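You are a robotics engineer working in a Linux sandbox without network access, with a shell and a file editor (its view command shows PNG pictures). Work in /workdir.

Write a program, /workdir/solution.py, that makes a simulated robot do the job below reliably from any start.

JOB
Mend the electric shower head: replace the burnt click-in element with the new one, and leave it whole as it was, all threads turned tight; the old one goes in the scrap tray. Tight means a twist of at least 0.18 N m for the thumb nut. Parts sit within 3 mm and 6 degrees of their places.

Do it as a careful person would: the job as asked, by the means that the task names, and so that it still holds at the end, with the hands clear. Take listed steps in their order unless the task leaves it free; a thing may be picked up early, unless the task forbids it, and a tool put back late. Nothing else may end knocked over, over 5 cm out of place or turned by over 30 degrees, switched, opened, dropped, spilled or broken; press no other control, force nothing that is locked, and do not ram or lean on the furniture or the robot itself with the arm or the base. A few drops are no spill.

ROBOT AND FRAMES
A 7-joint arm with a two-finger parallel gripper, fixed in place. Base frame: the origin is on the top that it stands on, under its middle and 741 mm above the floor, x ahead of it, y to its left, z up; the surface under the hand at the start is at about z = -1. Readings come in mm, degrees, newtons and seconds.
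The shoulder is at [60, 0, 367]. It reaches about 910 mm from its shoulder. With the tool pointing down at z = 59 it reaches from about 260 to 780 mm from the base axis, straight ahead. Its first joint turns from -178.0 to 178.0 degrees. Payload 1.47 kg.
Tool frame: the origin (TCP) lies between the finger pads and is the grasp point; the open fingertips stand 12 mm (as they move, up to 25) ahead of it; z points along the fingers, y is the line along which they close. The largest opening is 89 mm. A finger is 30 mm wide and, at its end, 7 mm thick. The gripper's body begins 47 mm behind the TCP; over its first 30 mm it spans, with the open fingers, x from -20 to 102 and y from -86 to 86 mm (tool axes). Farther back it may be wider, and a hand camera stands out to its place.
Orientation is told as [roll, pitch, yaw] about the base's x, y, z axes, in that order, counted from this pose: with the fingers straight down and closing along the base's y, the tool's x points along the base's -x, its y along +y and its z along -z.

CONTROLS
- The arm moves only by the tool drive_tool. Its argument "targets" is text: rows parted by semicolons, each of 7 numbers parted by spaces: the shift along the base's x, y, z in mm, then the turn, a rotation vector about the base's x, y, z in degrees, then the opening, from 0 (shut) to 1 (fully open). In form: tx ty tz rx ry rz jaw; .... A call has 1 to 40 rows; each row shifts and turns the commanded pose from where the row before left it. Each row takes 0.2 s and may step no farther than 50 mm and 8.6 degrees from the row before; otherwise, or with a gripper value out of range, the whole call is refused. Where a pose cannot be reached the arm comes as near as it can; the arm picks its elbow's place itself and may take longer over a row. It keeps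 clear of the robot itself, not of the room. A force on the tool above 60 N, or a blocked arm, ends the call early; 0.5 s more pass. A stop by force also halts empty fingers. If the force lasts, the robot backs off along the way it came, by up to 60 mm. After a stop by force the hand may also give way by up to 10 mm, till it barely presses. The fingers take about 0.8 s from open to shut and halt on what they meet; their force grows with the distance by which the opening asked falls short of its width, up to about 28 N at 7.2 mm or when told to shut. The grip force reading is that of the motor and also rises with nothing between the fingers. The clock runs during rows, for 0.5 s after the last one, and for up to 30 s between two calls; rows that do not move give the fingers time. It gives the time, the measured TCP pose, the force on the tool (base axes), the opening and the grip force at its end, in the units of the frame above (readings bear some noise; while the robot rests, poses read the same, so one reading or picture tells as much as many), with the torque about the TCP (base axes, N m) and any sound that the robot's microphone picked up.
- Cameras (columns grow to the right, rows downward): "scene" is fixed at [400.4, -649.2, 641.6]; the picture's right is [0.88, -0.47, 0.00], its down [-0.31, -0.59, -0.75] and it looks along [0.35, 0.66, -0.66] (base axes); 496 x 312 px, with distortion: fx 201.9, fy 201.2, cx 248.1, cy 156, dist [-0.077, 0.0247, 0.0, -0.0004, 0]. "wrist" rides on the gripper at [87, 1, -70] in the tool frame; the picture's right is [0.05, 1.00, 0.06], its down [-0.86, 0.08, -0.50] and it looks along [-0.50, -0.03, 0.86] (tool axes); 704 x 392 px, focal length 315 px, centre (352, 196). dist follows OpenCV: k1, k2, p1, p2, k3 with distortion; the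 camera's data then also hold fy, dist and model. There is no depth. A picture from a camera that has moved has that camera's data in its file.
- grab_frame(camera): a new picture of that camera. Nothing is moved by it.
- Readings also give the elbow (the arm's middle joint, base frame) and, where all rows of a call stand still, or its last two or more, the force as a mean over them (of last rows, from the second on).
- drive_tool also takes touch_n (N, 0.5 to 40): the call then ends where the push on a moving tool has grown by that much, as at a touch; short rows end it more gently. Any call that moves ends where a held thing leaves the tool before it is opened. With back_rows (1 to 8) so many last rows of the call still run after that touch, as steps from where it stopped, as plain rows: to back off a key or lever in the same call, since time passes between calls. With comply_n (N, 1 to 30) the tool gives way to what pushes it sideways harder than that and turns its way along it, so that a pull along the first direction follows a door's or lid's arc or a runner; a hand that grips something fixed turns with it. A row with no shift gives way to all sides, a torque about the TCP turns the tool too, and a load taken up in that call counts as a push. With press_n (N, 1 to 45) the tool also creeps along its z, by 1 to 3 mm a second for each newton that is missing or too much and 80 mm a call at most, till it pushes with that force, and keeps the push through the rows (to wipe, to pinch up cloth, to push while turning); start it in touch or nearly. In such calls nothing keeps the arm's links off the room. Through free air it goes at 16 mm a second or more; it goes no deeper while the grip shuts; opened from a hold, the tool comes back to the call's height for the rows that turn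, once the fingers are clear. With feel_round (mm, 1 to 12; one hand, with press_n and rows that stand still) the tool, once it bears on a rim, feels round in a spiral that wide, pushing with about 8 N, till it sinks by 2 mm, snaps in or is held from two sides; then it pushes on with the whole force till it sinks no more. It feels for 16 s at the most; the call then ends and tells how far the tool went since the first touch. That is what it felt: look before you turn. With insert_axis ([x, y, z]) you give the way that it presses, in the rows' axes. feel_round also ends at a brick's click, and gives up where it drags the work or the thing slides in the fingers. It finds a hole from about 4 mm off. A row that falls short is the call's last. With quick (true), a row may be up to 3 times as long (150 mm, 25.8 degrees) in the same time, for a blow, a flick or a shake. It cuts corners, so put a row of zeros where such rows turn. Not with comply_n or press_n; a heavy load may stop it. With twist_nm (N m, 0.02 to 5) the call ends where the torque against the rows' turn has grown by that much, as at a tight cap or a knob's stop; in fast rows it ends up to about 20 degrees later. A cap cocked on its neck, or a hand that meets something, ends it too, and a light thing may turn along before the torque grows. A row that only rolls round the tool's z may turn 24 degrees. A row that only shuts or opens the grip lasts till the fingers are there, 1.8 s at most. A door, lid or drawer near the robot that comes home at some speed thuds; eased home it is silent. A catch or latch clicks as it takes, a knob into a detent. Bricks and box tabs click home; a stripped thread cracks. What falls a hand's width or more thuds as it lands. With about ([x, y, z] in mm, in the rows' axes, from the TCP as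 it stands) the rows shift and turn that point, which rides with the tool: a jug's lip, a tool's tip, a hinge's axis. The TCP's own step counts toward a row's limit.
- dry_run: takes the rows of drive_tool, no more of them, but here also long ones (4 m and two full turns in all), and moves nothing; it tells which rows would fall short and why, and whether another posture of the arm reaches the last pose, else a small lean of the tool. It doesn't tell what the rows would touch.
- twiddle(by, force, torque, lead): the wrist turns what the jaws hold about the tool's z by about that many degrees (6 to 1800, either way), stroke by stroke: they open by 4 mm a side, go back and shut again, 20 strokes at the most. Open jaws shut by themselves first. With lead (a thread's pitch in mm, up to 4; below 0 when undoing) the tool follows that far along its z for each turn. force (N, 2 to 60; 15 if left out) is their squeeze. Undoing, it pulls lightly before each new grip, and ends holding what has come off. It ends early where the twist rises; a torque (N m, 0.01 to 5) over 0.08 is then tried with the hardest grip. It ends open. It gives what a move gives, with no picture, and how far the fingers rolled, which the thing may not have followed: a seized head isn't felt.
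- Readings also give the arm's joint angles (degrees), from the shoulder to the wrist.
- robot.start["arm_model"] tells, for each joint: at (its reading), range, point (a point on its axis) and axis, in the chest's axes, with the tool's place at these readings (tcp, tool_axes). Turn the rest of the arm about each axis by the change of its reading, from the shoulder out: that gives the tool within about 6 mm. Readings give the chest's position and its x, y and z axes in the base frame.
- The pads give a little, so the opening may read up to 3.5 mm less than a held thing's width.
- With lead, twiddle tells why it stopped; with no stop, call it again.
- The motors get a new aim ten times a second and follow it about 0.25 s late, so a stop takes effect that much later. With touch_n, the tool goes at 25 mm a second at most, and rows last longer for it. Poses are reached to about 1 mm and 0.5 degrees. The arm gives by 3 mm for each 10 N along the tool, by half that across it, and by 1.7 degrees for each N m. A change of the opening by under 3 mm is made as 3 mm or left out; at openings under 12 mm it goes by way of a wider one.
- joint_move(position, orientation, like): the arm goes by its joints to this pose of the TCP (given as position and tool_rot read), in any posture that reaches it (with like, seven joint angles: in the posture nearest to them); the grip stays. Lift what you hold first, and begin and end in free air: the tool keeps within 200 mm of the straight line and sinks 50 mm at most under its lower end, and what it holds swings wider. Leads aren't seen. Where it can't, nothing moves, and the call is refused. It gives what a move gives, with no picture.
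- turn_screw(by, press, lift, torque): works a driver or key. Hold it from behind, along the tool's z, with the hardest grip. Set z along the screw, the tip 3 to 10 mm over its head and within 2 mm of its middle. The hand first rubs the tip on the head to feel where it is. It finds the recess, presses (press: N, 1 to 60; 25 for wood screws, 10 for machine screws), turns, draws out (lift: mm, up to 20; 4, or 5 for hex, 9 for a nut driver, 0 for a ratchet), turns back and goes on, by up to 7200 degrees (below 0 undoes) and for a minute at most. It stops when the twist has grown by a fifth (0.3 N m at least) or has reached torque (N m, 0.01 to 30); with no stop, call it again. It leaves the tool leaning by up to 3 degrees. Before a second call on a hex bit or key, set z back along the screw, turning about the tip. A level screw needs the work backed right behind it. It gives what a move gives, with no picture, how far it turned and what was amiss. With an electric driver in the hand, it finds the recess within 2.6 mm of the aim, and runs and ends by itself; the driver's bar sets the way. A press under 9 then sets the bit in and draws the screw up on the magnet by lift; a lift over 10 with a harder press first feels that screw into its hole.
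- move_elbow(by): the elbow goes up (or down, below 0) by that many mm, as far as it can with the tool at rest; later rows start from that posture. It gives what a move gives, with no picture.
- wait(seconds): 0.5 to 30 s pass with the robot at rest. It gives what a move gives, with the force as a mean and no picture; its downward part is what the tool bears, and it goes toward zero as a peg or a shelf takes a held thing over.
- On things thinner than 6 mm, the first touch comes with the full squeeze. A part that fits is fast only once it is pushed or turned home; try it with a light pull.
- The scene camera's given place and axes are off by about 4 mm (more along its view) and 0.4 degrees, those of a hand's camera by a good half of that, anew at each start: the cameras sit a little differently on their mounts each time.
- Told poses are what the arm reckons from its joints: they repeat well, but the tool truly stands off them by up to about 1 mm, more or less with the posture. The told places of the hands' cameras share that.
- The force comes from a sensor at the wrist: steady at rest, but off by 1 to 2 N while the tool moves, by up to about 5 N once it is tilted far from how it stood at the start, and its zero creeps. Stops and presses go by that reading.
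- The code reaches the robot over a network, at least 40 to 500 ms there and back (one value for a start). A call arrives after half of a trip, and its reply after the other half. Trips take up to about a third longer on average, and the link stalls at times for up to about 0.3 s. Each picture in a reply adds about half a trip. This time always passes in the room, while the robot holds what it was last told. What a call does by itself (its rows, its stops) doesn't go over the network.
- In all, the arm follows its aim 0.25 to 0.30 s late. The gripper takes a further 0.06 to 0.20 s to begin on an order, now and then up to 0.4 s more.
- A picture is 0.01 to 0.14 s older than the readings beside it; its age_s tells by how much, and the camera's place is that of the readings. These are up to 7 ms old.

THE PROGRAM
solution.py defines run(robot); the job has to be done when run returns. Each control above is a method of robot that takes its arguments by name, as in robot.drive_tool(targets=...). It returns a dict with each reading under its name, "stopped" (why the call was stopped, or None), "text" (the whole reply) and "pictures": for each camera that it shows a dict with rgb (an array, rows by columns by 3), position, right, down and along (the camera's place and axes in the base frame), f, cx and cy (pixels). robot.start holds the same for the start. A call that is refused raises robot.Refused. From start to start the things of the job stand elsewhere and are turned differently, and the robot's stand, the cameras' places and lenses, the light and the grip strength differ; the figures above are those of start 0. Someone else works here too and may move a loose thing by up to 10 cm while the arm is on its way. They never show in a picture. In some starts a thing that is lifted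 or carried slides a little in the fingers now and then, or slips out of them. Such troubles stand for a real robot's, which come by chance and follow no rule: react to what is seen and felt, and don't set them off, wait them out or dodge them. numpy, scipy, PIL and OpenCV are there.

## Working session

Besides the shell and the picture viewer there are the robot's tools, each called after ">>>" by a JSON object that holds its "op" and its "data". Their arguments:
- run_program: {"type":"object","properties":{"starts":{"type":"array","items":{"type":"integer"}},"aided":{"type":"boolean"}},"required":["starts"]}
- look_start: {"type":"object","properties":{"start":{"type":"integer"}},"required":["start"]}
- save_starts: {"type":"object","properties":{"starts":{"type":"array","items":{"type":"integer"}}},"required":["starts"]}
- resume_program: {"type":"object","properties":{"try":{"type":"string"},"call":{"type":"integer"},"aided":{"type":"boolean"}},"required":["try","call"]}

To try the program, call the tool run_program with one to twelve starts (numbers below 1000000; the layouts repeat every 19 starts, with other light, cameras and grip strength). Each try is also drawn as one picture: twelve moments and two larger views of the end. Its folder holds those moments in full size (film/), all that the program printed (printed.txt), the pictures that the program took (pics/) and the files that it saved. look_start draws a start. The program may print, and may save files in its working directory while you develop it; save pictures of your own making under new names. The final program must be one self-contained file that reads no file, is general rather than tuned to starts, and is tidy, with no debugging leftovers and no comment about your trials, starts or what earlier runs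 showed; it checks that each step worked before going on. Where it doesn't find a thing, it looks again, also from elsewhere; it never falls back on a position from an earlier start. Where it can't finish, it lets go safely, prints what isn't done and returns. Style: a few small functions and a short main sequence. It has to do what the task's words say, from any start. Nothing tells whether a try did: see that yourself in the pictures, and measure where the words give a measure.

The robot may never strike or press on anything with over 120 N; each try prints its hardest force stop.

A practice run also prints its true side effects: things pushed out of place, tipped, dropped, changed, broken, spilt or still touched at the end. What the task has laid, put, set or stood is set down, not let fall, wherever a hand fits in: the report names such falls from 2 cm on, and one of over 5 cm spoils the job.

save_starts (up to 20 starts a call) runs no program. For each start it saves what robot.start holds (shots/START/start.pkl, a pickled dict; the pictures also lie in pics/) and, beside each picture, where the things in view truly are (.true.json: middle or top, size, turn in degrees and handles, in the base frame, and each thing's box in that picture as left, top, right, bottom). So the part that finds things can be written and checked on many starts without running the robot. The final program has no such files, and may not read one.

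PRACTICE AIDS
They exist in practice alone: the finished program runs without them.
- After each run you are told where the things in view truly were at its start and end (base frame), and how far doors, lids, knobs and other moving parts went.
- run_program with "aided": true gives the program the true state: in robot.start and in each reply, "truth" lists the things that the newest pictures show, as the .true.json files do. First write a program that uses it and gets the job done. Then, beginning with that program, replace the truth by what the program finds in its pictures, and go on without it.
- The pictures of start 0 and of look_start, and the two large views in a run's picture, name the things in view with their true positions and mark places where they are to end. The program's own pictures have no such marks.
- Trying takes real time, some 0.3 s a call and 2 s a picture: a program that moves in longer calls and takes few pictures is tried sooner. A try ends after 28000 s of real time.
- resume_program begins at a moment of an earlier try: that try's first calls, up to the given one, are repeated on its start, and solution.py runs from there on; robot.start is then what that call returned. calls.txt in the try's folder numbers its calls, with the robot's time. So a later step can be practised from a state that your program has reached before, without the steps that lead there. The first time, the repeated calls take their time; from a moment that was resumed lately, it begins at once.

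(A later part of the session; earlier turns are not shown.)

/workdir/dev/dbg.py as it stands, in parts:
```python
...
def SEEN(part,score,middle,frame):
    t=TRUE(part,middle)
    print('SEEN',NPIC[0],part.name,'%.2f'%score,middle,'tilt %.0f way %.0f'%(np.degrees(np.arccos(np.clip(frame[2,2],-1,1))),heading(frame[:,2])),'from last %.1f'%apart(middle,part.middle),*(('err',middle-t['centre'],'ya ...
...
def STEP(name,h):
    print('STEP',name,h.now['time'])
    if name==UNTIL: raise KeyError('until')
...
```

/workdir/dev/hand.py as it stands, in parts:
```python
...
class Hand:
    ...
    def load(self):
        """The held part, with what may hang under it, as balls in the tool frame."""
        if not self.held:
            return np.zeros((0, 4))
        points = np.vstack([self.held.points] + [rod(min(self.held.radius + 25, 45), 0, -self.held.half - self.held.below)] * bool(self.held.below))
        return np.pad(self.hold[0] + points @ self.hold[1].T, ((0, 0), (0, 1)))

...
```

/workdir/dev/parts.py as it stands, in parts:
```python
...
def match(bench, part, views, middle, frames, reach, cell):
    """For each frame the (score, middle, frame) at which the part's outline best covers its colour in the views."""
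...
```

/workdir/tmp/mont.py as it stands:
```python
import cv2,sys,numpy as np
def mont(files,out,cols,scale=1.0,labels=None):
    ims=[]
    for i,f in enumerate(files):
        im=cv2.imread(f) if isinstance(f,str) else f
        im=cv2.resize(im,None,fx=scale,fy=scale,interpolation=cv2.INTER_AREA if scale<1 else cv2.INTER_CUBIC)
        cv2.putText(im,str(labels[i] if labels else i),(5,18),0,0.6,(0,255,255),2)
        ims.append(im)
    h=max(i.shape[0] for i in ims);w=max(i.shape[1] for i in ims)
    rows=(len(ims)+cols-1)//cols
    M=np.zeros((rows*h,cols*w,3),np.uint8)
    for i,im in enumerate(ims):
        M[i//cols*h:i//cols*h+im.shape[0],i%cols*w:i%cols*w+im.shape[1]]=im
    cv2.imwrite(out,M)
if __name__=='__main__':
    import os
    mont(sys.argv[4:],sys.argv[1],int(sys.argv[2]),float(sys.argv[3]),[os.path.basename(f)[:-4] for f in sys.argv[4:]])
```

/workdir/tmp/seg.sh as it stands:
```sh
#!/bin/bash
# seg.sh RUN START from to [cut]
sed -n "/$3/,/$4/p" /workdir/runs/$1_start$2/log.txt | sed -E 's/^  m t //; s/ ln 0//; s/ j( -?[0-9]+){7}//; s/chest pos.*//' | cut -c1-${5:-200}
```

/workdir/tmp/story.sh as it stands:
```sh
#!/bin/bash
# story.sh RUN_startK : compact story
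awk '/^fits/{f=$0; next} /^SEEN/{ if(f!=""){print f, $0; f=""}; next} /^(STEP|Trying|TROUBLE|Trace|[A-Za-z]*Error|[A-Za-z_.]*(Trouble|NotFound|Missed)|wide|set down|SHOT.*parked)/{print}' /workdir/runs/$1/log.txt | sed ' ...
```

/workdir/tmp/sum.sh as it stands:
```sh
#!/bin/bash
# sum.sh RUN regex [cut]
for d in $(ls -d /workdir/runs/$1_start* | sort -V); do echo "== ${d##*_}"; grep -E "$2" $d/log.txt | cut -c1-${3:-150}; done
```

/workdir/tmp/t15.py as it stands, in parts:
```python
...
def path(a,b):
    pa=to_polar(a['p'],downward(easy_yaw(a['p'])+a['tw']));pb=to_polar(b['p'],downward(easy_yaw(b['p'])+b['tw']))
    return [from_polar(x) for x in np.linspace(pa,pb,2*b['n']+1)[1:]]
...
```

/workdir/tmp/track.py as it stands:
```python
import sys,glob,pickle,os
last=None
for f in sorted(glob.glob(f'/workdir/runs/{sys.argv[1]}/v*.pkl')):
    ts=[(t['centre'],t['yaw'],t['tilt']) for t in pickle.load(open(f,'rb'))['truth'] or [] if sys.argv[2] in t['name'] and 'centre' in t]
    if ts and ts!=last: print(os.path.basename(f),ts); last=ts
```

>>> {"op": "run_program", "data": {"starts": [109,110,111,112,113,114,115,116,117,118,119,120], "aided": true}}

```text
start 109: the program ran to its end; ended at 122 s after 45 calls; force stops 0; side effects: none; picture: runs/041_start109/film.png
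truly, at the start (base frame, mm): spray plate middle [458.0, 122.0, 120.0], turned -4.0 degrees; new element middle [413.0, 49.0, 13.0], turned 132.0 degrees; thumb nut middle [453.0, 46.0, 117.0], turned -112.0 degrees; thumb nut middle [546.0, 186.0, 116.0], turned 105.0 degrees; thumb nut middle [378.0, 197.0, 115.0], turned -4.0 degrees; scrap tray top [300.0, 189.0, 3.0], turned 104.0 degrees; leaflet middle [427.0, 413.0, 139.0], turned 2.0 degrees
truly, at the end (base frame, mm): spray plate middle [458.0, 122.0, 120.0], turned -4.0 degrees; new element middle [413.0, 49.0, 13.0], turned 132.0 degrees; thumb nut middle [453.0, 46.0, 117.0], turned -112.0 degrees; thumb nut middle [546.0, 186.0, 116.0], turned 105.0 degrees; thumb nut middle [378.0, 197.0, 115.0], turned -4.0 degrees; scrap tray top [300.0, 189.0, 3.0], turned 104.0 degrees; scrap tray middle [300.0, 189.0, 14.0], turned 104.0 degrees

start 110: the program ran to its end; ended at 1264 s after 580 calls; force stops 0; side effects: none; picture: runs/041_start110/film.png
truly, at the start (base frame, mm): spray plate middle [507.0, 92.0, 112.0], turned 4.0 degrees; new element middle [697.0, 282.0, 6.0], turned 51.0 degrees; thumb nut middle [512.0, 16.0, 107.0], turned 4.0 degrees; thumb nut middle [585.0, 168.0, 107.0], turned 4.0 degrees; thumb nut middle [418.0, 155.0, 108.0], turned 79.0 degrees; scrap tray top [338.0, 56.0, -4.0], turned 160.0 degrees; leaflet middle [405.0, 414.0, 124.0], turned 6.0 degrees; scrap tray middle [338.0, 56.0, 6.0], turned 160.0 degrees
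truly, at the end (base frame, mm): spray plate middle [506.0, 92.0, 112.0], turned 4.0 degrees; thumb nut middle [512.0, 16.0, 107.0], turned 77.0 degrees; thumb nut middle [585.0, 168.0, 107.0], turned 58.0 degrees; thumb nut middle [418.0, 155.0, 107.0], turned 28.0 degrees; burnt click-in element middle [338.0, 58.0, 23.0], turned -30.0 degrees; scrap tray top [338.0, 56.0, -4.0], turned 160.0 degrees; scrap tray middle [338.0, 56.0, 6.0], turned 160.0 degrees; leaflet middle [405.0, 414.0, 124.0], turned 6.0 degrees

start 111: the program ran to its end; ended at 1204 s after 593 calls; force stops 0; side effects: none; picture: runs/041_start111/film.png
truly, at the start (base frame, mm): spray plate middle [537.0, -18.0, 119.0], turned -11.0 degrees; new element middle [686.0, 56.0, 11.0], turned -136.0 degrees; thumb nut middle [522.0, -94.0, 114.0], turned 165.0 degrees; thumb nut middle [633.0, 35.0, 113.0], turned -11.0 degrees; thumb nut middle [466.0, 66.0, 113.0], turned -11.0 degrees; scrap tray top [342.0, 86.0, 1.0], turned -93.0 degrees
truly, at the end (base frame, mm): spray plate middle [538.0, -18.0, 119.0], turned -11.0 degrees; thumb nut middle [522.0, -94.0, 113.0], turned 173.0 degrees; thumb nut middle [633.0, 35.0, 113.0], turned 37.0 degrees; thumb nut middle [466.0, 66.0, 113.0], turned 18.0 degrees; burnt click-in element middle [345.0, 87.0, 28.0], turned 30.0 degrees; scrap tray top [342.0, 86.0, 1.0], turned -93.0 degrees; scrap tray middle [342.0, 86.0, 11.0], turned -93.0 degrees; leaflet middle [644.0, 231.0, 126.0], turned -13.0 degrees

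start 112: the program ran to its end; ended at 1245 s after 586 calls; force stops 0; side effects: none; picture: runs/041_start112/film.png
truly, at the start (base frame, mm): spray plate middle [541.0, 178.0, 113.0], turned 0.0 degrees; new element middle [682.0, 186.0, 13.0], turned 75.0 degrees; thumb nut middle [541.0, 107.0, 110.0], turned -123.0 degrees; thumb nut middle [619.0, 242.0, 109.0], turned -26.0 degrees; thumb nut middle [463.0, 242.0, 109.0], turned 36.0 degrees; scrap tray top [333.0, 238.0, 4.0], turned -11.0 degrees; scrap tray middle [333.0, 238.0, 15.0], turned -11.0 degrees; leaflet middle [591.0, 467.0, 142.0], turned 5.0 degrees
truly, at the end (base frame, mm): spray plate middle [541.0, 178.0, 113.0], turned 0.0 degrees; thumb nut middle [541.0, 107.0, 108.0], turned 10.0 degrees; thumb nut middle [619.0, 242.0, 108.0], turned 5.0 degrees; thumb nut middle [463.0, 242.0, 108.0], turned 47.0 degrees; burnt click-in element middle [334.0, 241.0, 29.0], turned 15.0 degrees; scrap tray top [333.0, 238.0, 4.0], turned -11.0 degrees; scrap tray middle [333.0, 238.0, 15.0], turned -11.0 degrees; leaflet middle [591.0, 467.0, 142.0], turned 5.0 degrees

start 113: the program ran to its end; ended at 1407 s after 652 calls; force stops 0; side effects: none; picture: runs/041_start113/film.png
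truly, at the start (base frame, mm): spray plate middle [476.0, 121.0, 114.0], turned 10.0 degrees; new element middle [571.0, 244.0, 10.0], turned -178.0 degrees; thumb nut middle [488.0, 48.0, 111.0], turned 94.0 degrees; thumb nut middle [544.0, 200.0, 109.0], turned -179.0 degrees; thumb nut middle [385.0, 173.0, 109.0], turned -101.0 degrees; scrap tray top [267.0, 200.0, 1.0], turned 30.0 degrees; leaflet middle [416.0, 474.0, 138.0], turned 11.0 degrees; scrap tray middle [267.0, 200.0, 11.0], turned 30.0 degrees
truly, at the end (base frame, mm): spray plate middle [475.0, 121.0, 114.0], turned 10.0 degrees; thumb nut middle [488.0, 48.0, 109.0], turned -142.0 degrees; thumb nut middle [544.0, 200.0, 109.0], turned 64.0 degrees; thumb nut middle [385.0, 173.0, 109.0], turned 149.0 degrees; burnt click-in element middle [268.0, 202.0, 27.0], turned 30.0 degrees; scrap tray top [267.0, 200.0, 1.0], turned 30.0 degrees; scrap tray middle [267.0, 200.0, 11.0], turned 30.0 degrees; leaflet middle [416.0, 474.0, 138.0], turned 11.0 degrees

start 114: the program ran to its end; ended at 1055 s after 558 calls; force stops 0; side effects: none; picture: runs/041_start114/film.png
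truly, at the start (base frame, mm): spray plate middle [458.0, 193.0, 113.0], turned 14.0 degrees; new element middle [571.0, 0.0, 12.0], turned -66.0 degrees; thumb nut middle [475.0, 124.0, 108.0], turned 142.0 degrees; thumb nut middle [518.0, 274.0, 108.0], turned 14.0 degrees; thumb nut middle [367.0, 237.0, 108.0], turned -135.0 degrees; scrap tray top [270.0, 131.0, 3.0], turned 17.0 degrees; scrap tray middle [270.0, 131.0, 14.0], turned 17.0 degrees
truly, at the end (base frame, mm): spray plate middle [457.0, 192.0, 112.0], turned 14.0 degrees; thumb nut middle [475.0, 124.0, 108.0], turned 89.0 degrees; thumb nut middle [518.0, 274.0, 108.0], turned -131.0 degrees; thumb nut middle [367.0, 237.0, 108.0], turned 161.0 degrees; burnt click-in element middle [271.0, 132.0, 28.0], turned 0.0 degrees; scrap tray top [270.0, 131.0, 3.0], turned 17.0 degrees; scrap tray middle [270.0, 131.0, 14.0], turned 17.0 degrees; leaflet middle [485.0, 507.0, 129.0], turned 20.0 degrees

start 115: the program ran to its end; ended at 678 s after 340 calls; force stops 0; side effects: none; picture: runs/041_start115/film.png
truly, at the start (base frame, mm): spray plate middle [457.0, 274.0, 109.0], turned 14.0 degrees; new element middle [576.0, 229.0, 5.0], turned 18.0 degrees; thumb nut middle [476.0, 202.0, 106.0], turned 97.0 degrees; thumb nut middle [520.0, 359.0, 107.0], turned 83.0 degrees; thumb nut middle [362.0, 319.0, 104.0], turned 14.0 degrees; scrap tray top [290.0, 219.0, -5.0], turned 95.0 degrees; leaflet middle [297.0, 505.0, 119.0], turned 15.0 degrees
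truly, at the end (base frame, mm): heating chamber middle [458.0, 286.0, 67.0], turned 17.0 degrees; strainer disc middle [703.0, 202.0, -2.0], turned -15.0 degrees; flow restrictor middle [346.0, 19.0, 1.0], turned -15.0 degrees; spray plate middle [567.0, 70.0, 13.0], turned -30.0 degrees; new element middle [397.0, 104.0, 18.0], turned -104.0 degrees; thumb nut middle [422.0, 6.0, 2.0], turned -34.0 degrees; thumb nut middle [618.0, 252.0, 2.0], turned 68.0 degrees; thumb nut middle [256.0, 336.0, 2.0], turned 1.0 degrees; scrap tray top [290.0, 219.0, -5.0], turned 95.0 degrees

start 116: the program ran to its end; ended at 1526 s after 650 calls; force stops 0; side effects: none; picture: runs/041_start116/film.png
truly, at the start (base frame, mm): spray plate middle [426.0, 252.0, 115.0], turned 9.0 degrees; new element middle [607.0, 308.0, 6.0], turned 29.0 degrees; thumb nut middle [438.0, 175.0, 112.0], turned -84.0 degrees; thumb nut middle [499.0, 336.0, 111.0], turned -31.0 degrees; thumb nut middle [329.0, 308.0, 110.0], turned 9.0 degrees; scrap tray top [266.0, 329.0, -4.0], turned -2.0 degrees
truly, at the end (base frame, mm): spray plate middle [425.0, 251.0, 115.0], turned 10.0 degrees; thumb nut middle [438.0, 175.0, 110.0], turned 26.0 degrees; thumb nut middle [499.0, 336.0, 110.0], turned -157.0 degrees; thumb nut middle [329.0, 308.0, 110.0], turned 135.0 degrees; burnt click-in element middle [267.0, 332.0, 24.0], turned 96.0 degrees; scrap tray top [266.0, 329.0, -4.0], turned -2.0 degrees; scrap tray middle [266.0, 329.0, 7.0], turned -2.0 degrees; leaflet middle [362.0, 584.0, 128.0], turned 2.0 degrees

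start 117: the program ran to its end; ended at 819 s after 398 calls; force stops 0; side effects: none; picture: runs/041_start117/film.png
truly, at the start (base frame, mm): spray plate middle [199.0, -395.0, 111.0], turned -87.0 degrees; new element middle [182.0, -527.0, 5.0], turned 147.0 degrees; thumb nut middle [124.0, -399.0, 105.0], turned -87.0 degrees; thumb nut middle [272.0, -473.0, 105.0], turned -87.0 degrees; thumb nut middle [262.0, -308.0, 107.0], turned -65.0 degrees; scrap tray top [206.0, -120.0, -5.0], turned -79.0 degrees; leaflet middle [493.0, -436.0, 131.0], turned -99.0 degrees; scrap tray middle [206.0, -120.0, 5.0], turned -79.0 degrees
truly, at the end (base frame, mm): coil spacer middle [366.0, 6.0, -3.0], turned -16.0 degrees; heating chamber middle [131.0, -249.0, 29.0], turned -135.0 degrees; strainer disc middle [353.0, -105.0, -2.0], turned -31.0 degrees; flow restrictor middle [75.0, -493.0, 1.0], turned -90.0 degrees; spray plate middle [83.0, -606.0, 13.0], turned -105.0 degrees; new element middle [203.0, -366.0, 44.0], turned -132.0 degrees; thumb nut middle [7.0, -357.0, 2.0], turned -137.0 degrees; thumb nut middle [339.0, -206.0, 2.0], turned 158.0 degrees; burnt click-in element middle [214.0, -147.0, 22.0], turned -45.0 degrees; scrap tray top [206.0, -120.0, -5.0], turned -79.0 degrees; scrap tray middle [206.0, -120.0, 5.0], turned -79.0 degrees; leaflet middle [493.0, -436.0, 131.0], turned -99.0 degrees

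start 118: the program ran to its end; ended at 315 s after 158 calls; force stops 0; side effects: none; picture: runs/041_start118/film.png
truly, at the start (base frame, mm): spray plate middle [453.0, -238.0, 121.0], turned 170.0 degrees; new element middle [247.0, -162.0, 13.0], turned 120.0 degrees; thumb nut middle [466.0, -162.0, 117.0], turned 180.0 degrees; thumb nut middle [357.0, -292.0, 117.0], turned -178.0 degrees; thumb nut middle [523.0, -322.0, 116.0], turned 170.0 degrees; scrap tray top [680.0, -212.0, 3.0], turned -164.0 degrees
truly, at the end (base frame, mm): spray plate middle [453.0, -238.0, 121.0], turned 170.0 degrees; new element middle [580.0, -49.0, 27.0], turned 75.0 degrees; thumb nut middle [426.0, -160.0, 12.0], turned 145.0 degrees; thumb nut middle [357.0, -292.0, 117.0], turned -178.0 degrees; thumb nut middle [523.0, -322.0, 116.0], turned 170.0 degrees; scrap tray top [680.0, -212.0, 3.0], turned -164.0 degrees; scrap tray middle [680.0, -212.0, 14.0], turned -164.0 degrees; leaflet middle [429.0, -561.0, 136.0], turned 176.0 degrees

start 119: the program ran to its end; ended at 1196 s after 596 calls; force stops 0; side effects: none; picture: runs/041_start119/film.png
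truly, at the start (base frame, mm): spray plate middle [518.0, -40.0, 104.0], turned -11.0 degrees; new element middle [657.0, -58.0, 4.0], turned 66.0 degrees; thumb nut middle [504.0, -109.0, 100.0], turned -17.0 degrees; thumb nut middle [606.0, 8.0, 99.0], turned -11.0 degrees; thumb nut middle [454.0, 37.0, 100.0], turned -127.0 degrees; scrap tray top [308.0, 33.0, -5.0], turned 27.0 degrees; leaflet middle [531.0, 269.0, 115.0], turned -7.0 degrees
truly, at the end (base frame, mm): spray plate middle [517.0, -41.0, 104.0], turned -11.0 degrees; thumb nut middle [504.0, -109.0, 99.0], turned 164.0 degrees; thumb nut middle [606.0, 8.0, 99.0], turned 6.0 degrees; thumb nut middle [454.0, 37.0, 99.0], turned 42.0 degrees; burnt click-in element middle [308.0, 34.0, 20.0], turned -1.0 degrees; scrap tray top [308.0, 33.0, -5.0], turned 27.0 degrees; leaflet middle [531.0, 269.0, 115.0], turned -7.0 degrees; scrap tray middle [308.0, 33.0, 6.0], turned 27.0 degrees

start 120: the program ran to its end; ended at 2131 s after 1103 calls; force stops 0; side effects: none; picture: runs/041_start120/film.png
truly, at the start (base frame, mm): spray plate middle [469.0, -106.0, 114.0], turned -30.0 degrees; new element middle [620.0, -231.0, 10.0], turned -15.0 degrees; thumb nut middle [432.0, -170.0, 110.0], turned 30.0 degrees; thumb nut middle [574.0, -88.0, 110.0], turned -48.0 degrees; thumb nut middle [432.0, -7.0, 109.0], turned -30.0 degrees; scrap tray top [352.0, 72.0, 0.0], turned -130.0 degrees; leaflet middle [631.0, 134.0, 133.0], turned -31.0 degrees; scrap tray middle [352.0, 72.0, 11.0], turned -130.0 degrees
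truly, at the end (base frame, mm): spray plate middle [469.0, -106.0, 114.0], turned -30.0 degrees; thumb nut middle [432.0, -170.0, 109.0], turned 168.0 degrees; thumb nut middle [574.0, -88.0, 109.0], turned 97.0 degrees; thumb nut middle [432.0, -7.0, 109.0], turned -16.0 degrees; burnt click-in element middle [355.0, 74.0, 27.0], turned -14.0 degrees; scrap tray top [352.0, 72.0, 0.0], turned -130.0 degrees; scrap tray middle [352.0, 72.0, 11.0], turned -130.0 degrees; leaflet middle [631.0, 134.0, 133.0], turned -31.0 degrees
```

```bash
cd /workdir; tmp/sum.sh 041 "Trying|Stopped|mended|REFUSED|^wide|crack|Error" 90 | sed -E 's/^wide (.*) [0-9.]+ \[.*/wide \1/' | uniq -c; tmp/story.sh 041_start109; tail -8 runs/041_start109/log.txt | cut -c1-200
```

```text
      1 == start109
      1 Stopped: the new element lies where the hand can't get at it. Not done: open the head, scr
      1 == start110
      1 The shower head is mended.
      1 == start111
      1 The shower head is mended.
      1 == start112
      1 The shower head is mended.
      1 == start113
      1 wide new element
      1 The shower head is mended.
      1 == start114
      1 The shower head is mended.
      1 == start115
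      1 Trying again: the chamber was not gripped
     10 wide chamber
      1 Stopped: the chamber was not found. Not done: open the head, scrap the burnt element, fit 
      1 == start116
      5 wide new element
      1 The shower head is mended.
      1 == start117
      2 Trying again: the part slipped out of the fingers
      1 Trying again: the new element was not gripped
     10 wide new element
      1 Stopped: the new element was not found. Not done: fit the new element, close the head, tig
      1 == start118
      1 Trying again: the part slipped out of the fingers
      1 Stopped: the thumb nut lies where the hand can't get at it. Not done: open the head, scrap
      1 == start119
      1 Trying again: the new element has moved
      1 The shower head is mended.
      1 == start120
      1 Trying again: the part slipped out of the fingers
      1 REFUSED
      2 wide chamber
      1 REFUSED
      8 wide chamber
      1 Trying again: the chamber has moved
      3 wide chamber
      1 REFUSED
      7 wide chamber
      1 Trying again: the chamber has moved
      3 wide chamber
      1 REFUSED
      7 wide chamber
      1 Trying again: the chamber has moved
      3 wide chamber
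      1 REFUSED
      7 wide chamber
      1 Trying again: the chamber has moved
      3 wide chamber
      1 REFUSED
      7 wide chamber
      1 Trying again: the chamber was not gripped
      3 wide chamber
      1 REFUSED
      7 wide chamber
      1 Trying again: the chamber was not gripped
      1 The shower head is mended.
fits {0: 0.986} SEEN 14 scrap tray 0.99 [300.71 189.62 13.51] tilt 0 way 0 fl 1.0 err [ 0.71 0.62 -0.49] yaw 104.0 tilt 0
fits {0: 0.49, 94: 0.88, 32: 0.585} SEEN 16 el 0.88 [412.36 49.82 13.09] tilt 94 way 133 fl 0.6 err [-0.64 0.82 0.09] yaw 132.0 tilt 94
STEP stand 104.7
SEEN 16 new element 0.88 [412.36  49.82  13.09] tilt 94 way 133 from last 0.6 err [-0.64  0.82  0.09] yaw 132.0 tilt 94
STEP stand 104.7
  m t 114.3 n 0 JUMP=0.9/3 p 387.5 -1.8 129.0 d 0.4 0.0 0.6 tw 58 ln 26 F 0.7 1.0 -0.4 Tz 0.01 w 88.9 j -14 -2 8 160 70 25 -129  
  m t 116.0 n 2  p 387.0 -1.2 68.1 d 0.0 0.6 -0.2 tw 58 ln 26 F 0.6 1.0 -0.5 Tz 0.0 w 88.9 j -13 15 8 153 90 21 -151  
SEEN 17 new element 0.85 [412.36  49.32  13.09] tilt 94 way 131 from last 0.5 err [-0.64  0.32  0.09] yaw 132.0 tilt 94
grip cost new element inf
Stopped: the new element lies where the hand can't get at it. Not done: open the head, scrap the burnt element, fit the new element, close the head, tighten the thumb nuts.
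  m t 121.6 n 6  p 386.6 -2.3 300.0 d -0.4 -0.6 0.0 tw 58 ln 26 F 0.6 0.8 -0.6 Tz 0.0 w 88.9 j -20 -34 6 156 34 55 -93  
```

```bash
cd /workdir && cat > tmp/slips.sh <<'E'
for f in runs/$1_start*/log.txt; do awk -v f=${f:5:12} '/^STEP/{s=$2" "$3} /^  m t/{pp=p; p=$0} /slipped/{if(w)print ""; split(pp,a," p "); split(a[2],b," "); split(a[1],c," "); r=""; if(match(pp,/in row [0-9]+/)) r=substr(pp,RSTART+3,RLENGTH-3); printf "%s %s t%s %s n%s %s at %s %s %s",f,s,c[3],r,c[5],c[6],b[1],b[2],b[3]; w=1} w&&/^SEEN/&&$0~/err/{sub(/\[[^]]*\]/,""); sub(/err.*tilt/,"true"); print " ->",$0; w=0} END{if(w)print ""}' $f; done | cut -c1-190
E
bash tmp/slips.sh 041
```

```text
041_start117 stand 96.1 t121.3 row 11 n14  at 56.4 -528.0 47.9 -> SEEN 22 new element 0.83  tilt 94 way 104 from last 24.6 true 94
041_start117 click 606.1 t626.7 row 23 n23  at 220.2 -395.1 112.1 -> SEEN 46 new element 0.12  tilt 94 way 34 from last 151.8 true 110
041_start118 out thumb t292.0 row 15 n22  at 539.1 -24.7 98.9 -> SEEN 34 thumb nut 0.96  tilt 180 way 158 from last 176.5 true 90
041_start120 out thumb t325.3 row 23 n23  at 589.9 -337.3 45.9 -> SEEN 26 thumb nut 0.98  tilt 0 way 0 from last 5.8 true 0
```

```bash
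cd /workdir && tmp/seg.sh 041 115 "STEP out strainer" "wide" 150 | sed -E 's/ d .* tw/ tw/' | head -32; python - <<'E'
import sys,pickle,glob
sys.path.insert(0,'tmp')
from mont import mont
fs=[glob.glob(p)[0] for p in ('runs/041_start109/v015*','runs/041_start115/v*parked_strainer*','runs/041_start117/v045*','runs/041_start118/v033*','runs/041_start118/v034*')]
fs.insert(2,sorted(glob.glob('runs/041_start115/v*look_chamber*'))[0])
mont([pickle.load(open(f,'rb'))['rgb'][:,:,::-1].copy() for f in fs],'tmp/m1.png',3,0.65,[f[14:-4] for f in fs])
E
```

```text
STEP out strainer 509.1
510.8 n 3  p 345.7 18.9 172.3 tw 4 F 0.2 0.6 -0.4 Tz 0.0 w 47.9  
513.4 n 0 JUMP=1.2/0 p 452.1 292.4 172.0 tw 0 F 0.2 0.6 -0.1 Tz -0.01 w 47.9  
515.6 n 1  p 451.7 294.1 145.0 tw -0 F 0.2 0.5 -0.2 Tz 0.0 w 54.0  
517.5 n 6 touch=4 p 452.2 294.1 116.9 tw -0 F 0.3 0.5 0.0 Tz 0.0 w 54.0  
518.4 n 1 touch=4 p 452.1 294.0 117.0 tw -0 F 0.3 0.4 0.0 Tz 0.0 w 54.0  
520.3 n 1  p 452.1 294.0 116.9 tw -0 F 0.2 0.5 0.0 Tz 0.0 w 36.1  
521.3 n 1  p 452.1 293.5 119.6 tw -0 F 0.1 0.8 -0.9 Tz -0.01 w 36.1  
522.2 n 1  p 452.4 293.5 124.3 tw 0 F 0.0 0.5 -0.9 Tz -0.02 w 36.1  
526.9 n 20 touch=30 p 452.4 293.6 203.0 tw -0 F 0.2 0.4 -0.6 Tz -0.01 w 36.1  
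drop cost strainer 5.48
533.1 n 24  p 703.2 203.1 98.9 tw -10 F 0.2 0.4 -0.4 Tz 0.0 w 36.1  
541.5 n 40 touch=1.5 p 702.6 202.8 21.2 tw -10 F 0.5 0.4 0.2 Tz 0.0 w 36.1 TOUCH 39 
set down strainer -0.6
542.8 n 1  p 702.6 202.8 21.2 tw -10 F 0.4 0.4 0.1 Tz 0.0 w 52.1  
544.3 n 3  p 702.8 202.9 67.1 tw -10 F 0.3 0.4 -0.1 Tz 0.0 w 52.4  
SHOT 29 parked strainer true-thought [ 0.69 -0.64  0.47] yaw -15.0 tilt 0
STEP out chamber 544.3
546.1 n 3  p 703.3 203.1 166.7 tw -10 F 0.6 0.5 0.3 Tz 0.0 w 52.1  
548.1 n 0 JUMP=0.8/4 p 451.3 293.6 166.1 tw -0 F 0.6 0.4 0.1 Tz 0.0 w 52.1  
549.2 n 2  p 452.8 293.4 119.8 tw 0 F 0.3 0.3 0.0 Tz 0.0 w 73.3  
551.0 n 6 touch=4 p 453.3 293.4 104.2 tw 0 F 0.3 0.3 0.8 Tz 0.0 w 73.3 TOUCH 6: 
551.9 n 1 touch=4 p 452.3 293.5 106.8 tw -0 F 0.5 0.6 -0.1 Tz 0.0 w 73.3  
553.9 n 1  p 456.1 291.9 112.6 tw 0 ln 1 F 1.3 -4.6 10.9 Tz 0.03 w 40.7  
555.9 n 1  p 456.1 291.7 112.7 tw 0 ln 1 F 0.5 0.3 0.0 Tz -0.01 w 73.0  
557.2 n 3  p 451.9 293.6 152.0 tw 0 F 0.3 0.3 -0.1 Tz 0.0 w 73.0  
Trying again: the chamber was not gripped
558.5 n 0 JUMP=0.4/1 p 448.5 270.1 168.9 tw 2 ln 10 F 0.3 0.3 0.0 Tz 0.0 w 73.0  
559.8 n 1  p 448.6 270.4 168.9 tw 2 ln 10 F 0.4 0.6 0.1 Tz -0.01 w 88.9  
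rough 0.76 [379.57 165.88  20.25]
562.2 n 0 JUMP=0.4/3 p 359.0 139.2 112.9 tw 2 ln 10 F 0.4 -0.1 0.1 Tz 0.0 w 88.9  
564.4 n 0 JUMP=0.8/1 p 330.2 261.6 177.0 tw 84 ln 25 F 0.1 -0.1 -1.0 Tz -0.01 w 88.9  
```

View /workdir/tmp/m1.png

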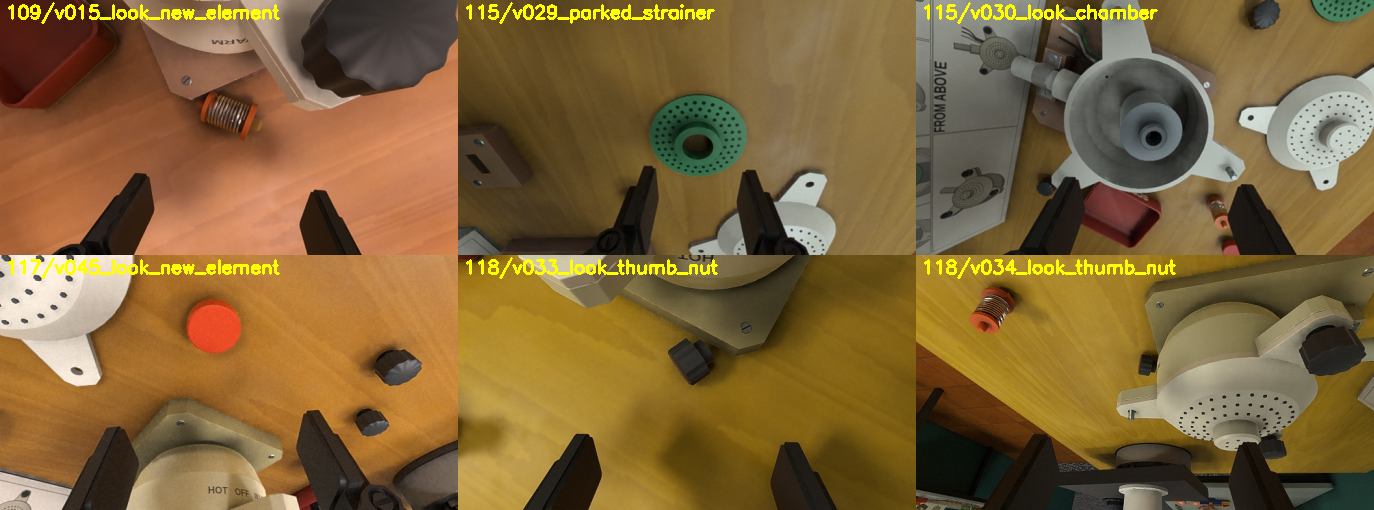

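```bash
cd /workdir
tmp/story.sh 041_start120 150 | sed -n '/STEP back chamber/,/STEP back strainer/p' | grep -v "^w" | head -8;  grep -E "^SEEN.*chamber" runs/041_start120/log.txt | sed 's/  */ /g' | awk '$4>0.6' | cut -c1-140 | head -12; grep -B2 "Trying again: the cham" runs/041_start120/log.txt | grep SEEN | cut -c1-150; for k in 113 116; do grep -B4 -m1 "^wide" runs/041_start$k/log.txt | grep -v "^  m" | cut -c1-150;  grep -E "^SEEN.*new el" runs/041_start$k/log.txt | sed 's/  */ /g' | cut -c1-130 | tail -9; done
```

```text
SEEN 49 chamber 0.64 [ 68.44 -263.13 25. ] tilt 90 way 150 from last 104.6 err [16.44 35.87 1. ] yaw -37.0 tilt 91
SEEN 52 chamber 0.67 [ 68.44 -268.84 25. ] tilt 90 way 158 from last 104.5 err [16.44 30.16 1. ] yaw -37.0 tilt 91
SEEN 55 chamber 0.64 [ 67.07 -273.39 25. ] tilt 90 way 110 from last 105.9 err [15.07 25.61 1. ] yaw -37.0 tilt 91
SEEN 84 chamber 0.81 [ 76.44 -276.84 25. ] tilt 90 way 158 from last 11.3 err [24.44 22.16 1. ] yaw -37.0 tilt 91
SEEN 86 chamber 0.64 [ 67.73 -262.78 25. ] tilt 90 way 153 from last 6.1 err [15.73 36.22 1. ] yaw -37.0 tilt 91
SEEN 89 chamber 0.65 [ 67.37 -262.42 25. ] tilt 90 way 155 from last 6.5 err [15.37 36.58 1. ] yaw -37.0 tilt 91
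SEEN 92 chamber 0.64 [ 68.14 -270.54 25. ] tilt 90 way 176 from last 1.7 err [16.14 28.46 1. ] yaw -37.0 tilt 91
SEEN 123 chamber 0.64 [ 68.44 -273.12 25. ] tilt 90 way -178 from last 10.8 err [16.44 25.88 1. ] yaw -37.0 tilt 91
SEEN 126 chamber 0.64 [ 67.02 -272.76 25. ] tilt 90 way -178 from last 10.3 err [15.02 26.24 1. ] yaw -37.0 tilt 91
SEEN 129 chamber 0.64 [ 66.35 -273.03 25. ] tilt 90 way 110 from last 10.7 err [14.35 25.97 1. ] yaw -37.0 tilt 91
SEEN 158 chamber 0.76 [ 75.02 -280.76 25. ] tilt 90 way -178 from last 11.3 err [23.02 18.24 1. ] yaw -37.0 tilt 91
SEEN 160 chamber 0.64 [ 67.02 -262.78 25. ] tilt 90 way 156 from last 10.0 err [15.02 36.22 1. ] yaw -37.0 tilt 91
SEEN 84 chamber 0.81 [  76.44 -276.84   25.  ] tilt 90 way 158 from last 11.3 err [24.44 22.16  1.  ] yaw -37.0 tilt 91
SEEN 121 chamber 0.52 [  59.37 -270.42   25.  ] tilt 90 way 155 from last 11.3 err [ 7.37 28.58  1.  ] yaw -37.0 tilt 91
SEEN 158 chamber 0.76 [  75.02 -280.76   25.  ] tilt 90 way -178 from last 11.3 err [23.02 18.24  1.  ] yaw -37.0 tilt 91
SEEN 195 chamber 0.72 [  75.37 -276.4    25.  ] tilt 90 way -178 from last 8.9 err [23.37 22.6   1.  ] yaw -37.0 tilt 91
fits {0: 0.419, 94: 0.728, 32: 0.541}
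SEEN 18 new element 0.73 [574.92 244.49   9.72] tilt 94 way 174 from last 0.2 err [ 3.92  0.49 -0.28] yaw -178.0 tilt 94
wide new element 0.83 [570.42 244.74   9.72]
SEEN 24 new element 0.86 [ 556.65 -127.52 9.72] tilt 94 way 166 from last 2.1 err [-0.35 0.48 -0.28] yaw 166.0 tilt 94
SEEN 25 new element 0.89 [ 556.65 -127.52 9.72] tilt 94 way 166 from last 0.0 err [-0.35 0.48 -0.28] yaw 166.0 tilt 94
SEEN 28 new element 0.85 [575.62 -11.44 9.72] tilt 94 way 120 from last 18.1 err [ 0.62 0.56 -0.28] yaw -167.0 tilt 95
SEEN 29 new element 0.87 [574.62 -12.44 9.72] tilt 94 way 120 from last 1.4 err [-0.38 -0.44 -0.28] yaw -167.0 tilt 95
SEEN 31 new element 0.85 [ 559.53 -127.41 9.72] tilt 94 way 166 from last 1.3 err [-0.47 0.59 -0.28] yaw -131.0 tilt 95
SEEN 32 new element 0.89 [ 559.53 -127.41 9.72] tilt 94 way 166 from last 0.0 err [-0.47 0.59 -0.28] yaw -131.0 tilt 95
SEEN 34 new element 0.98 [592.84 -19.73 22.4 ] tilt 0 way 0 from last 2.4 err [ 0.84 1.27 -0.6 ] yaw -56.0 tilt 2
SEEN 46 new element 0.98 [592.34 -20.23 22.4 ] tilt 0 way 0 from last 0.7 err [-0.66 -0.23 -0.6 ] yaw -56.0 tilt 0
SEEN 47 new element 0.96 [592.34 -20.23 22.4 ] tilt 0 way 0 from last 0.0 err [-0.66 -0.23 -0.6 ] yaw -56.0 tilt 0
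fits {0: 0.383, 94: 0.574, 32: 0.461}
SEEN 19 new element 0.57 [615.59 309.01   5.83] tilt 94 way -108 from last 8.5 err [ 8.59  1.01 -0.17] yaw 29.0 tilt 94
wide new element 0.83 [607.59 307.76   5.83]
SEEN 31 new element 0.57 [616.13 308.97 5.83] tilt 94 way -108 from last 9.1 err [ 9.13 0.97 -0.17] yaw 29.0 tilt 94
SEEN 35 new element 0.85 [606.85 307.2 5.83] tilt 94 way 31 from last 1.1 err [-0.15 -0.8 -0.17] yaw 29.0 tilt 94
SEEN 36 new element 0.88 [607.35 307.2 5.83] tilt 94 way 30 from last 0.5 err [ 0.35 -0.8 -0.17] yaw 29.0 tilt 94
SEEN 37 new element 0.85 [607.35 307.2 5.83] tilt 94 way 30 from last 0.0 err [ 0.35 -0.8 -0.17] yaw 29.0 tilt 94
SEEN 39 new element 0.87 [544.82 9.57 5.83] tilt 94 way -179 from last 1.1 err [-1.18 -0.43 -0.17] yaw -179.0 tilt 94
SEEN 40 new element 0.88 [544.82 10.57 5.83] tilt 94 way -179 from last 1.0 err [-1.18 0.57 -0.17] yaw -179.0 tilt 94
SEEN 42 new element 0.98 [540.83 99.01 19.32] tilt 0 way 0 from last 0.8 err [-1.17 0.01 -0.68] yaw 15.0 tilt 0
SEEN 54 new element 0.98 [541.33 99.01 19.32] tilt 0 way 0 from last 0.5 err [-0.67 0.01 -0.68] yaw 15.0 tilt 0
SEEN 55 new element 0.97 [541.33 99.01 19.32] tilt 0 way 0 from last 0.0 err [-0.67 0.01 -0.68] yaw 15.0 tilt 0
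```

```bash
cd /workdir && grep -E "^(STEP (out|back) (str|cham)|set down (str|cham)|SHOT.*(str|cham))" runs/041_start120/log.txt | cut -c1-120; grep -E "^SEEN 4[0-8]" runs/041_start120/log.txt | cut -c1-150; python tmp/track.py 041_start120 chamber | head -8; python - <<'E'
import sys,pickle,glob
sys.path.insert(0,'tmp')
from mont import mont
fs=[glob.glob(p)[0] for p in ('runs/041_start120/v048*','runs/041_start120/v049*','runs/041_start120/v084*','runs/041_start116/v018*','runs/041_start116/v019*','runs/041_start113/v018*')]
mont([pickle.load(open(f,'rb'))['rgb'][:,:,::-1].copy() for f in fs],'tmp/m1.png',3,0.65,[f[14:-4] for f in fs])
E
```

```text
SHOT 31 parked restrictor true-thought [-0.2  -0.39  1.35] yaw -105.0 tilt 0
STEP out strainer 503.0
set down strainer 52.11
SHOT 32 parked strainer true-thought [  4.37  -2.8  -51.92] yaw -78.0 tilt 0
STEP back strainer 704.4
set down chamber -3.0
SHOT 274 parked chamber true-thought [ 5.4  -0.2   2.55] yaw 135.0 tilt 0
SHOT 278 over chamber true-thought [-0.15  0.28 -0.95] yaw 105.0 tilt 0
SHOT 279 seated chamber true-thought [0.8  0.57 1.36] yaw 105.0 tilt 0
SHOT 282 over strainer true-thought [ 1.09 -0.07 -0.11] yaw -33.0 tilt 0
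SHOT 283 seated strainer true-thought [0.8  0.57 0.88] yaw -33.0 tilt 0
SHOT 286 over restrictor true-thought [0.03 0.39 0.02] yaw -30.0 tilt 0
SHOT 287 seated restrictor true-thought [0.8  0.57 0.85] yaw -31.0 tilt 0
SEEN 41 spacer 0.99 [285.21 196.56   1.76] tilt 0 way 0 from last 1.4 err [-0.79 -0.44 -0.24] yaw 29.0 tilt 0
SEEN 42 spacer 0.99 [285.21 196.56   1.76] tilt 0 way 0 from last 0.0 err [-0.79 -0.44 -0.24] yaw 29.0 tilt 0
SEEN 46 strainer 0.97 [ 172.91 -268.84    2.81] tilt 0 way 0 from last 5.0 err [-0.09  0.16 -0.19] yaw -78.0 tilt 0
v032_parked_strainer.pkl [([52.0, -299.0, 24.0], -37.0, 91)]
v233_look_chamber.pkl [([52.0, -297.0, 24.0], -35.0, 90)]
v270_look_chamber.pkl [([27.0, -231.0, 25.0], -94.0, 90)]
v274_parked_chamber.pkl [([551.0, -254.0, 33.0], 135.0, 0)]
v278_over_chamber.pkl [([479.0, -88.0, 143.0], 105.0, 0)]
v279_seated_chamber.pkl [([480.0, -88.0, 68.0], 105.0, 0)]
v283_seated_strainer.pkl [([480.0, -87.0, 68.0], 106.0, 0)]
v287_seated_restrictor.pkl [([480.0, -88.0, 68.0], 106.0, 0)]
```

View /workdir/tmp/m1.png

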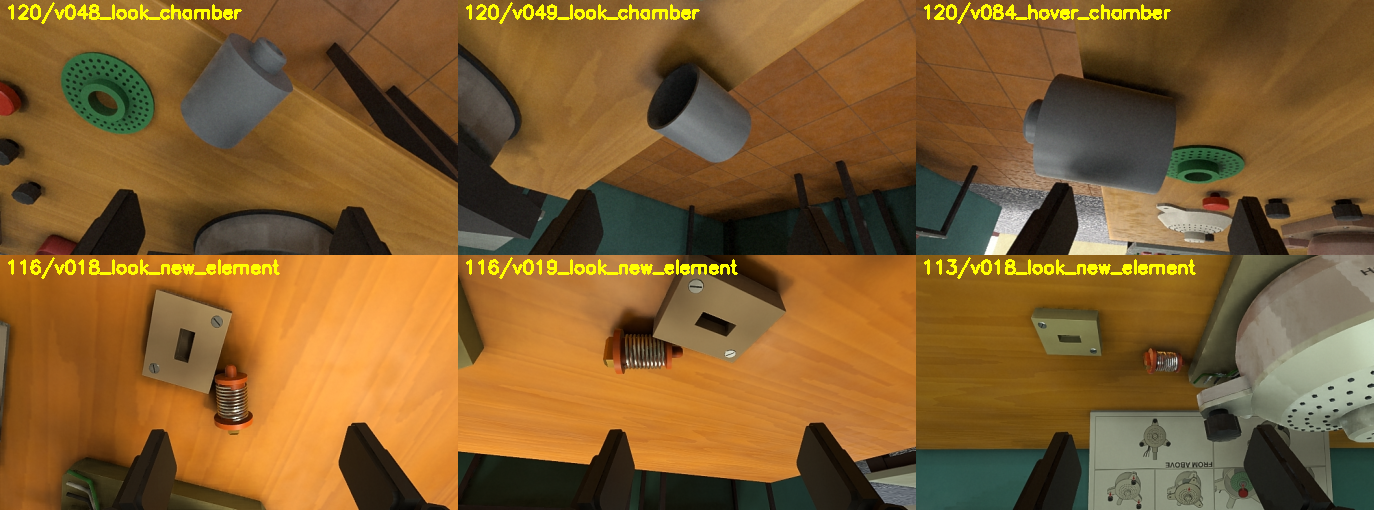

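```bash
cd /workdir && tmp/seg.sh 041 120 "STEP out strainer" "STEP out spacer" 150 | sed -E 's/ d .* tw/ tw/' | tail -14; grep -c "set down strainer [2-9][0-9]" runs/04[01]_start*/log.txt | grep -v ":0" | sed 's/runs.//; s/.log.txt:1//' | tr '\n' ' '; grep -h "set down strainer [2-9][0-9]" runs/0[34]*_start*/log.txt | awk '{printf "%s ",$4}'
```

```text
515.0 n 1  p 479.3 -88.5 121.5 tw 0 F -0.4 0.6 -0.3 Tz 0.01 w 36.7  
516.1 n 1  p 479.0 -88.3 124.1 tw 0 F -0.5 0.8 -0.8 Tz 0.01 w 36.7  
517.1 n 1  p 479.2 -88.3 129.4 tw -0 F -0.5 0.7 -0.8 Tz 0.01 w 36.7  
521.9 n 20 touch=30 p 479.4 -88.3 209.5 tw -0 F -0.6 0.5 -0.9 Tz 0.01 w 36.7  
drop cost strainer 4.13
530.6 n 36  p 168.6 -266.9 105.2 tw 11 F -0.6 0.7 -0.5 Tz 0.01 w 36.7  
534.0 n 40 touch=1.5 p 168.5 -266.8 81.1 tw 11 F -0.5 0.9 -0.4 Tz 0.01 w 36.7 TOUCH 13 
535.4 n 40 touch=1.5 p 168.4 -266.5 79.1 tw 11 F -0.7 0.6 -0.5 Tz 0.0 w 36.4 TOUCH 3: 
536.7 n 40 touch=1.5 p 168.7 -266.3 78.3 tw 11 F -0.7 0.8 -0.5 Tz 0.0 w 36.4 TOUCH 3: 
set down strainer 52.11
538.2 n 1  p 168.6 -266.5 78.3 tw 11 F -0.6 0.8 -0.2 Tz 0.0 w 52.6  
539.6 n 3  p 168.2 -267.1 123.5 tw 11 F -0.3 0.7 -0.4 Tz 0.0 w 52.6  
SHOT 32 parked strainer true-thought [  4.37  -2.8  -51.92] yaw -78.0 tilt 0
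STEP out spacer 539.6
040_start100 040_start104 040_start106 040_start107 040_start108 040_start32 041_start110 041_start112 041_start114 041_start119 041_start120 57.66 58.36 58.16 63.14 57.56 59.49 60.42 61.71 53.74 58.32 60.81 69.76 57.67 58.03 58.62 59.55 60.11 62.74 58.71 57.94 58.6 52.11 
```

```bash
cd /workdir && cat > tmp/t44.py <<'E'
import glob,pickle,re,numpy as np
for d in sorted(glob.glob('runs/03[789]_start*')+glob.glob('runs/04*_start*'),key=lambda d:int(d.split('start')[1])%19):
    L=open(d+'/log.txt').read()
    m=re.search(r'set down strainer (\S+)',L)
    if not m: continue
    s=pickle.load(open(d+'/head.pkl','rb'))[2]
    seg=L[L.index('STEP out strainer'):m.start()].split('\n')
    g=[l for l in seg if re.search(r' w 3\d\.',l)]
    F=lambda l:l.split(' F ')[1].split(' Tz')[0]
    o=''
    for tag in ('parked','over','seated'):
        f=sorted(glob.glob(f'{d}/v???_{tag}_strainer.pkl'))
        if not f: continue
        T={t['name']:t for t in pickle.load(open(f[0],'rb'))['truth'] if 'centre' in t}
        c,st=T.get('heating chamber'),T.get('strainer disc')
        if c and st and np.hypot(*np.subtract(c['centre'],st['centre'])[:2])<30: o+=' %s %s t%d/%d'%(tag[0],np.subtract(st['centre'],c['centre']).astype(int),c['tilt'],st['tilt'])
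    print(int(d.split('start')[1])%19,d[5:],'s%.2f'%s,'%.0f'%(float(m.group(1))/s),'F',F(g[0]) if g else '',o)
E
python tmp/t44.py
```

```text
0 041_start114 s1.00 58 F 0.2 0.0 0.2  p [ 0  0 30] t0/0 o [ 0  0 30] t0/0 s [ 0  0 30] t0/0
1 039_start20 s1.05 57 F 0.0 -0.3 0.1  p [ 0  1 31] t0/0 s [-1  0 31] t0/0
1 037_start1 s1.06 -3 F -0.9 -0.5 2.8 
1 041_start115 s1.05 -1 F 0.2 0.5 0.0 
2 038_start21 s1.12 -1 F 0.2 0.0 0.2  o [ 0 -2 63] t0/0 s [ 0 -2 33] t0/0
2 041_start116 s1.11 -1 F -0.1 1.1 0.8  o [-1  0 64] t0/0 s [ 0  0 33] t0/0
3 039_start22 s1.07 58 F 0.1 -0.1 0.2  p [ 0 -1 31] t0/0 o [-1  0 31] t0/0 s [ 0  1 32] t0/0
3 041_start117 s1.07 -1 F 0.1 0.3 0.5 
4 038_start23 s1.10 -1 F 0.6 0.1 0.0  o [ 1 -2 63] t0/0 s [ 0 -1 33] t0/0
4 039_start23 s1.10 -1 F 0.5 0.0 0.1  o [ 0  0 63] t0/0 s [ 0 -1 33] t0/0
5 037_start5 s1.00 0 F 0.5 0.0 0.6  o [ 0 -1 60] t0/0 s [ 0 -1 29] t0/0
5 041_start119 s1.00 58 F -0.1 0.0 0.7  p [ 0  1 30] t0/0 o [-1  1 29] t0/0 s [ 0  0 29] t0/0
5 040_start100 s1.01 69 F 0.6 0.3 -0.3  p [ 0  0 30] t0/0 s [ 0  1 29] t0/0
6 037_start6 s1.06 -3 F -0.2 -0.8 2.5 
6 039_start25 s1.06 51 F 0.0 -0.1 0.4  o [ 0  1 61] t0/0 s [ 0  0 31] t0/0
6 040_start101 s1.06 -1 F 0.5 0.0 -0.2  o [ 1  0 61] t0/0 s [ 0  0 31] t0/0
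6 041_start120 s1.06 49 F -0.4 0.6 -0.3  o [ 0  0 60] t0/0 s [ 0 -1 31] t0/0
7 038_start26 s1.10 57 F 0.7 0.0 1.5  p [ 0  0 32] t0/0 o [-1  1 33] t0/0 s [ 0  0 32] t0/0
7 040_start102 s1.09 -1 F 0.0 0.6 -0.1  o [-1  1 61] t0/0 s [ 0  0 32] t0/0
8 038_start8 s1.12 -1 F 0.1 0.1 0.7  o [-3  0 63] t0/0 s [-2  0 33] t0/0
8 040_start103 s1.12 -1 F -0.8 0.3 0.7  o [ 0  0 63] t0/0 s [ 0  0 33] t0/0
9 038_start28 s0.99 58 F 0.3 0.0 0.2  p [ 0  1 29] t0/0 o [-1  0 30] t0/0 s [ 0  1 29] t0/0
9 040_start104 s0.99 58 F -0.3 -0.5 0.0  p [ 0  0 29] t0/0 o [ 0  0 29] t0/0 s [ 0  0 29] t0/0
10 038_start29 s1.07 -1 F 0.1 0.1 0.3  o [-1  1 62] t0/0 s [-1  1 32] t0/0
10 040_start105 s1.08 -0 F -0.1 0.3 0.7  o [-1  0 62] t0/0 s [ 0 -1 32] t0/0
11 039_start30 s1.00 58 F 0.3 0.1 -0.2  p [ 0  0 29] t0/0 o [ 0  0 29] t0/0 s [ 0  0 30] t0/0
11 040_start106 s1.00 58 F 0.2 -0.2 0.0  p [ 0 -1 29] t0/0 o [ 1  0 30] t0/0 s [ 0  0 30] t0/0
12 037_start12 s1.01 58 F -0.7 -0.2 0.1  p [ 0  1 29] t0/0 o [-1  1 29] t0/0 s [ 0  1 30] t0/0
12 040_start107 s1.01 58 F 0.9 -0.8 -0.3  p [ 0  0 29] t0/0 o [ 0  0 30] t0/0 s [ 0  0 30] t0/0
13 038_start32 s1.04 57 F -0.3 0.1 0.0 
13 039_start32 s1.05 58 F 0.0 0.1 0.0  p [ 0  0 30] t0/0 o [ 0  0 31] t0/0 s [ 0  0 30] t0/0
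13 040_start108 s1.03 58 F 0.0 0.6 -0.3  p [ 0  0 30] t0/0 o [ 0  0 31] t0/0 s [ 0  0 30] t0/0
13 040_start32 s1.04 58 F -0.2 -0.2 0.4  p [-1  0 30] t0/0 o [ 0 -1 30] t0/0 s [ 0  0 30] t0/0
14 039_start33 s1.09 -1 F 0.1 0.0 0.0  o [-1  0 63] t0/0 s [ 0 -1 32] t0/0
14 040_start33 s1.09 -0 F -0.1 0.1 0.3  o [ 0  0 63] t0/0 s [ 1  0 32] t0/0
15 038_start15 s1.09 -1 F -0.2 0.0 0.1  o [ 0  0 62] t0/0 s [ 0  1 32] t0/0
15 037_start15 s1.09 -4 F 0.2 -1.0 3.6 
15 041_start110 s1.08 58 F 0.9 -0.3 -0.3  p [ 0  0 32] t0/0 o [ 1  0 32] t0/0 s [ 0  0 32] t0/0
16 039_start35 s1.09 -1 F -0.3 0.5 0.1  o [ 1  0 62] t0/0 s [ 1  0 32] t0/0
16 041_start111 s1.10 -1 F 0.0 0.8 0.3  o [ 0  0 63] t0/0 s [ 0  0 32] t0/0
17 039_start36 s1.01 -1 F -0.9 -0.4 0.4  o [ 0  0 60] t0/0 s [ 1  0 30] t0/0
17 041_start112 s1.01 58 F 0.6 0.5 0.3  p [ 0  0 30] t0/0 o [ 0  0 30] t0/0 s [ 0  0 30] t0/0
18 040_start37 s1.05 -0 F 0.7 -0.2 -0.6  o [ 0  0 62] t0/0 s [ 0 -1 31] t0/0
18 041_start113 s1.05 -1 F -0.1 -0.3 -0.4  o [-1 -1 62] t0/0 s [ 0  0 31] t0/0
```

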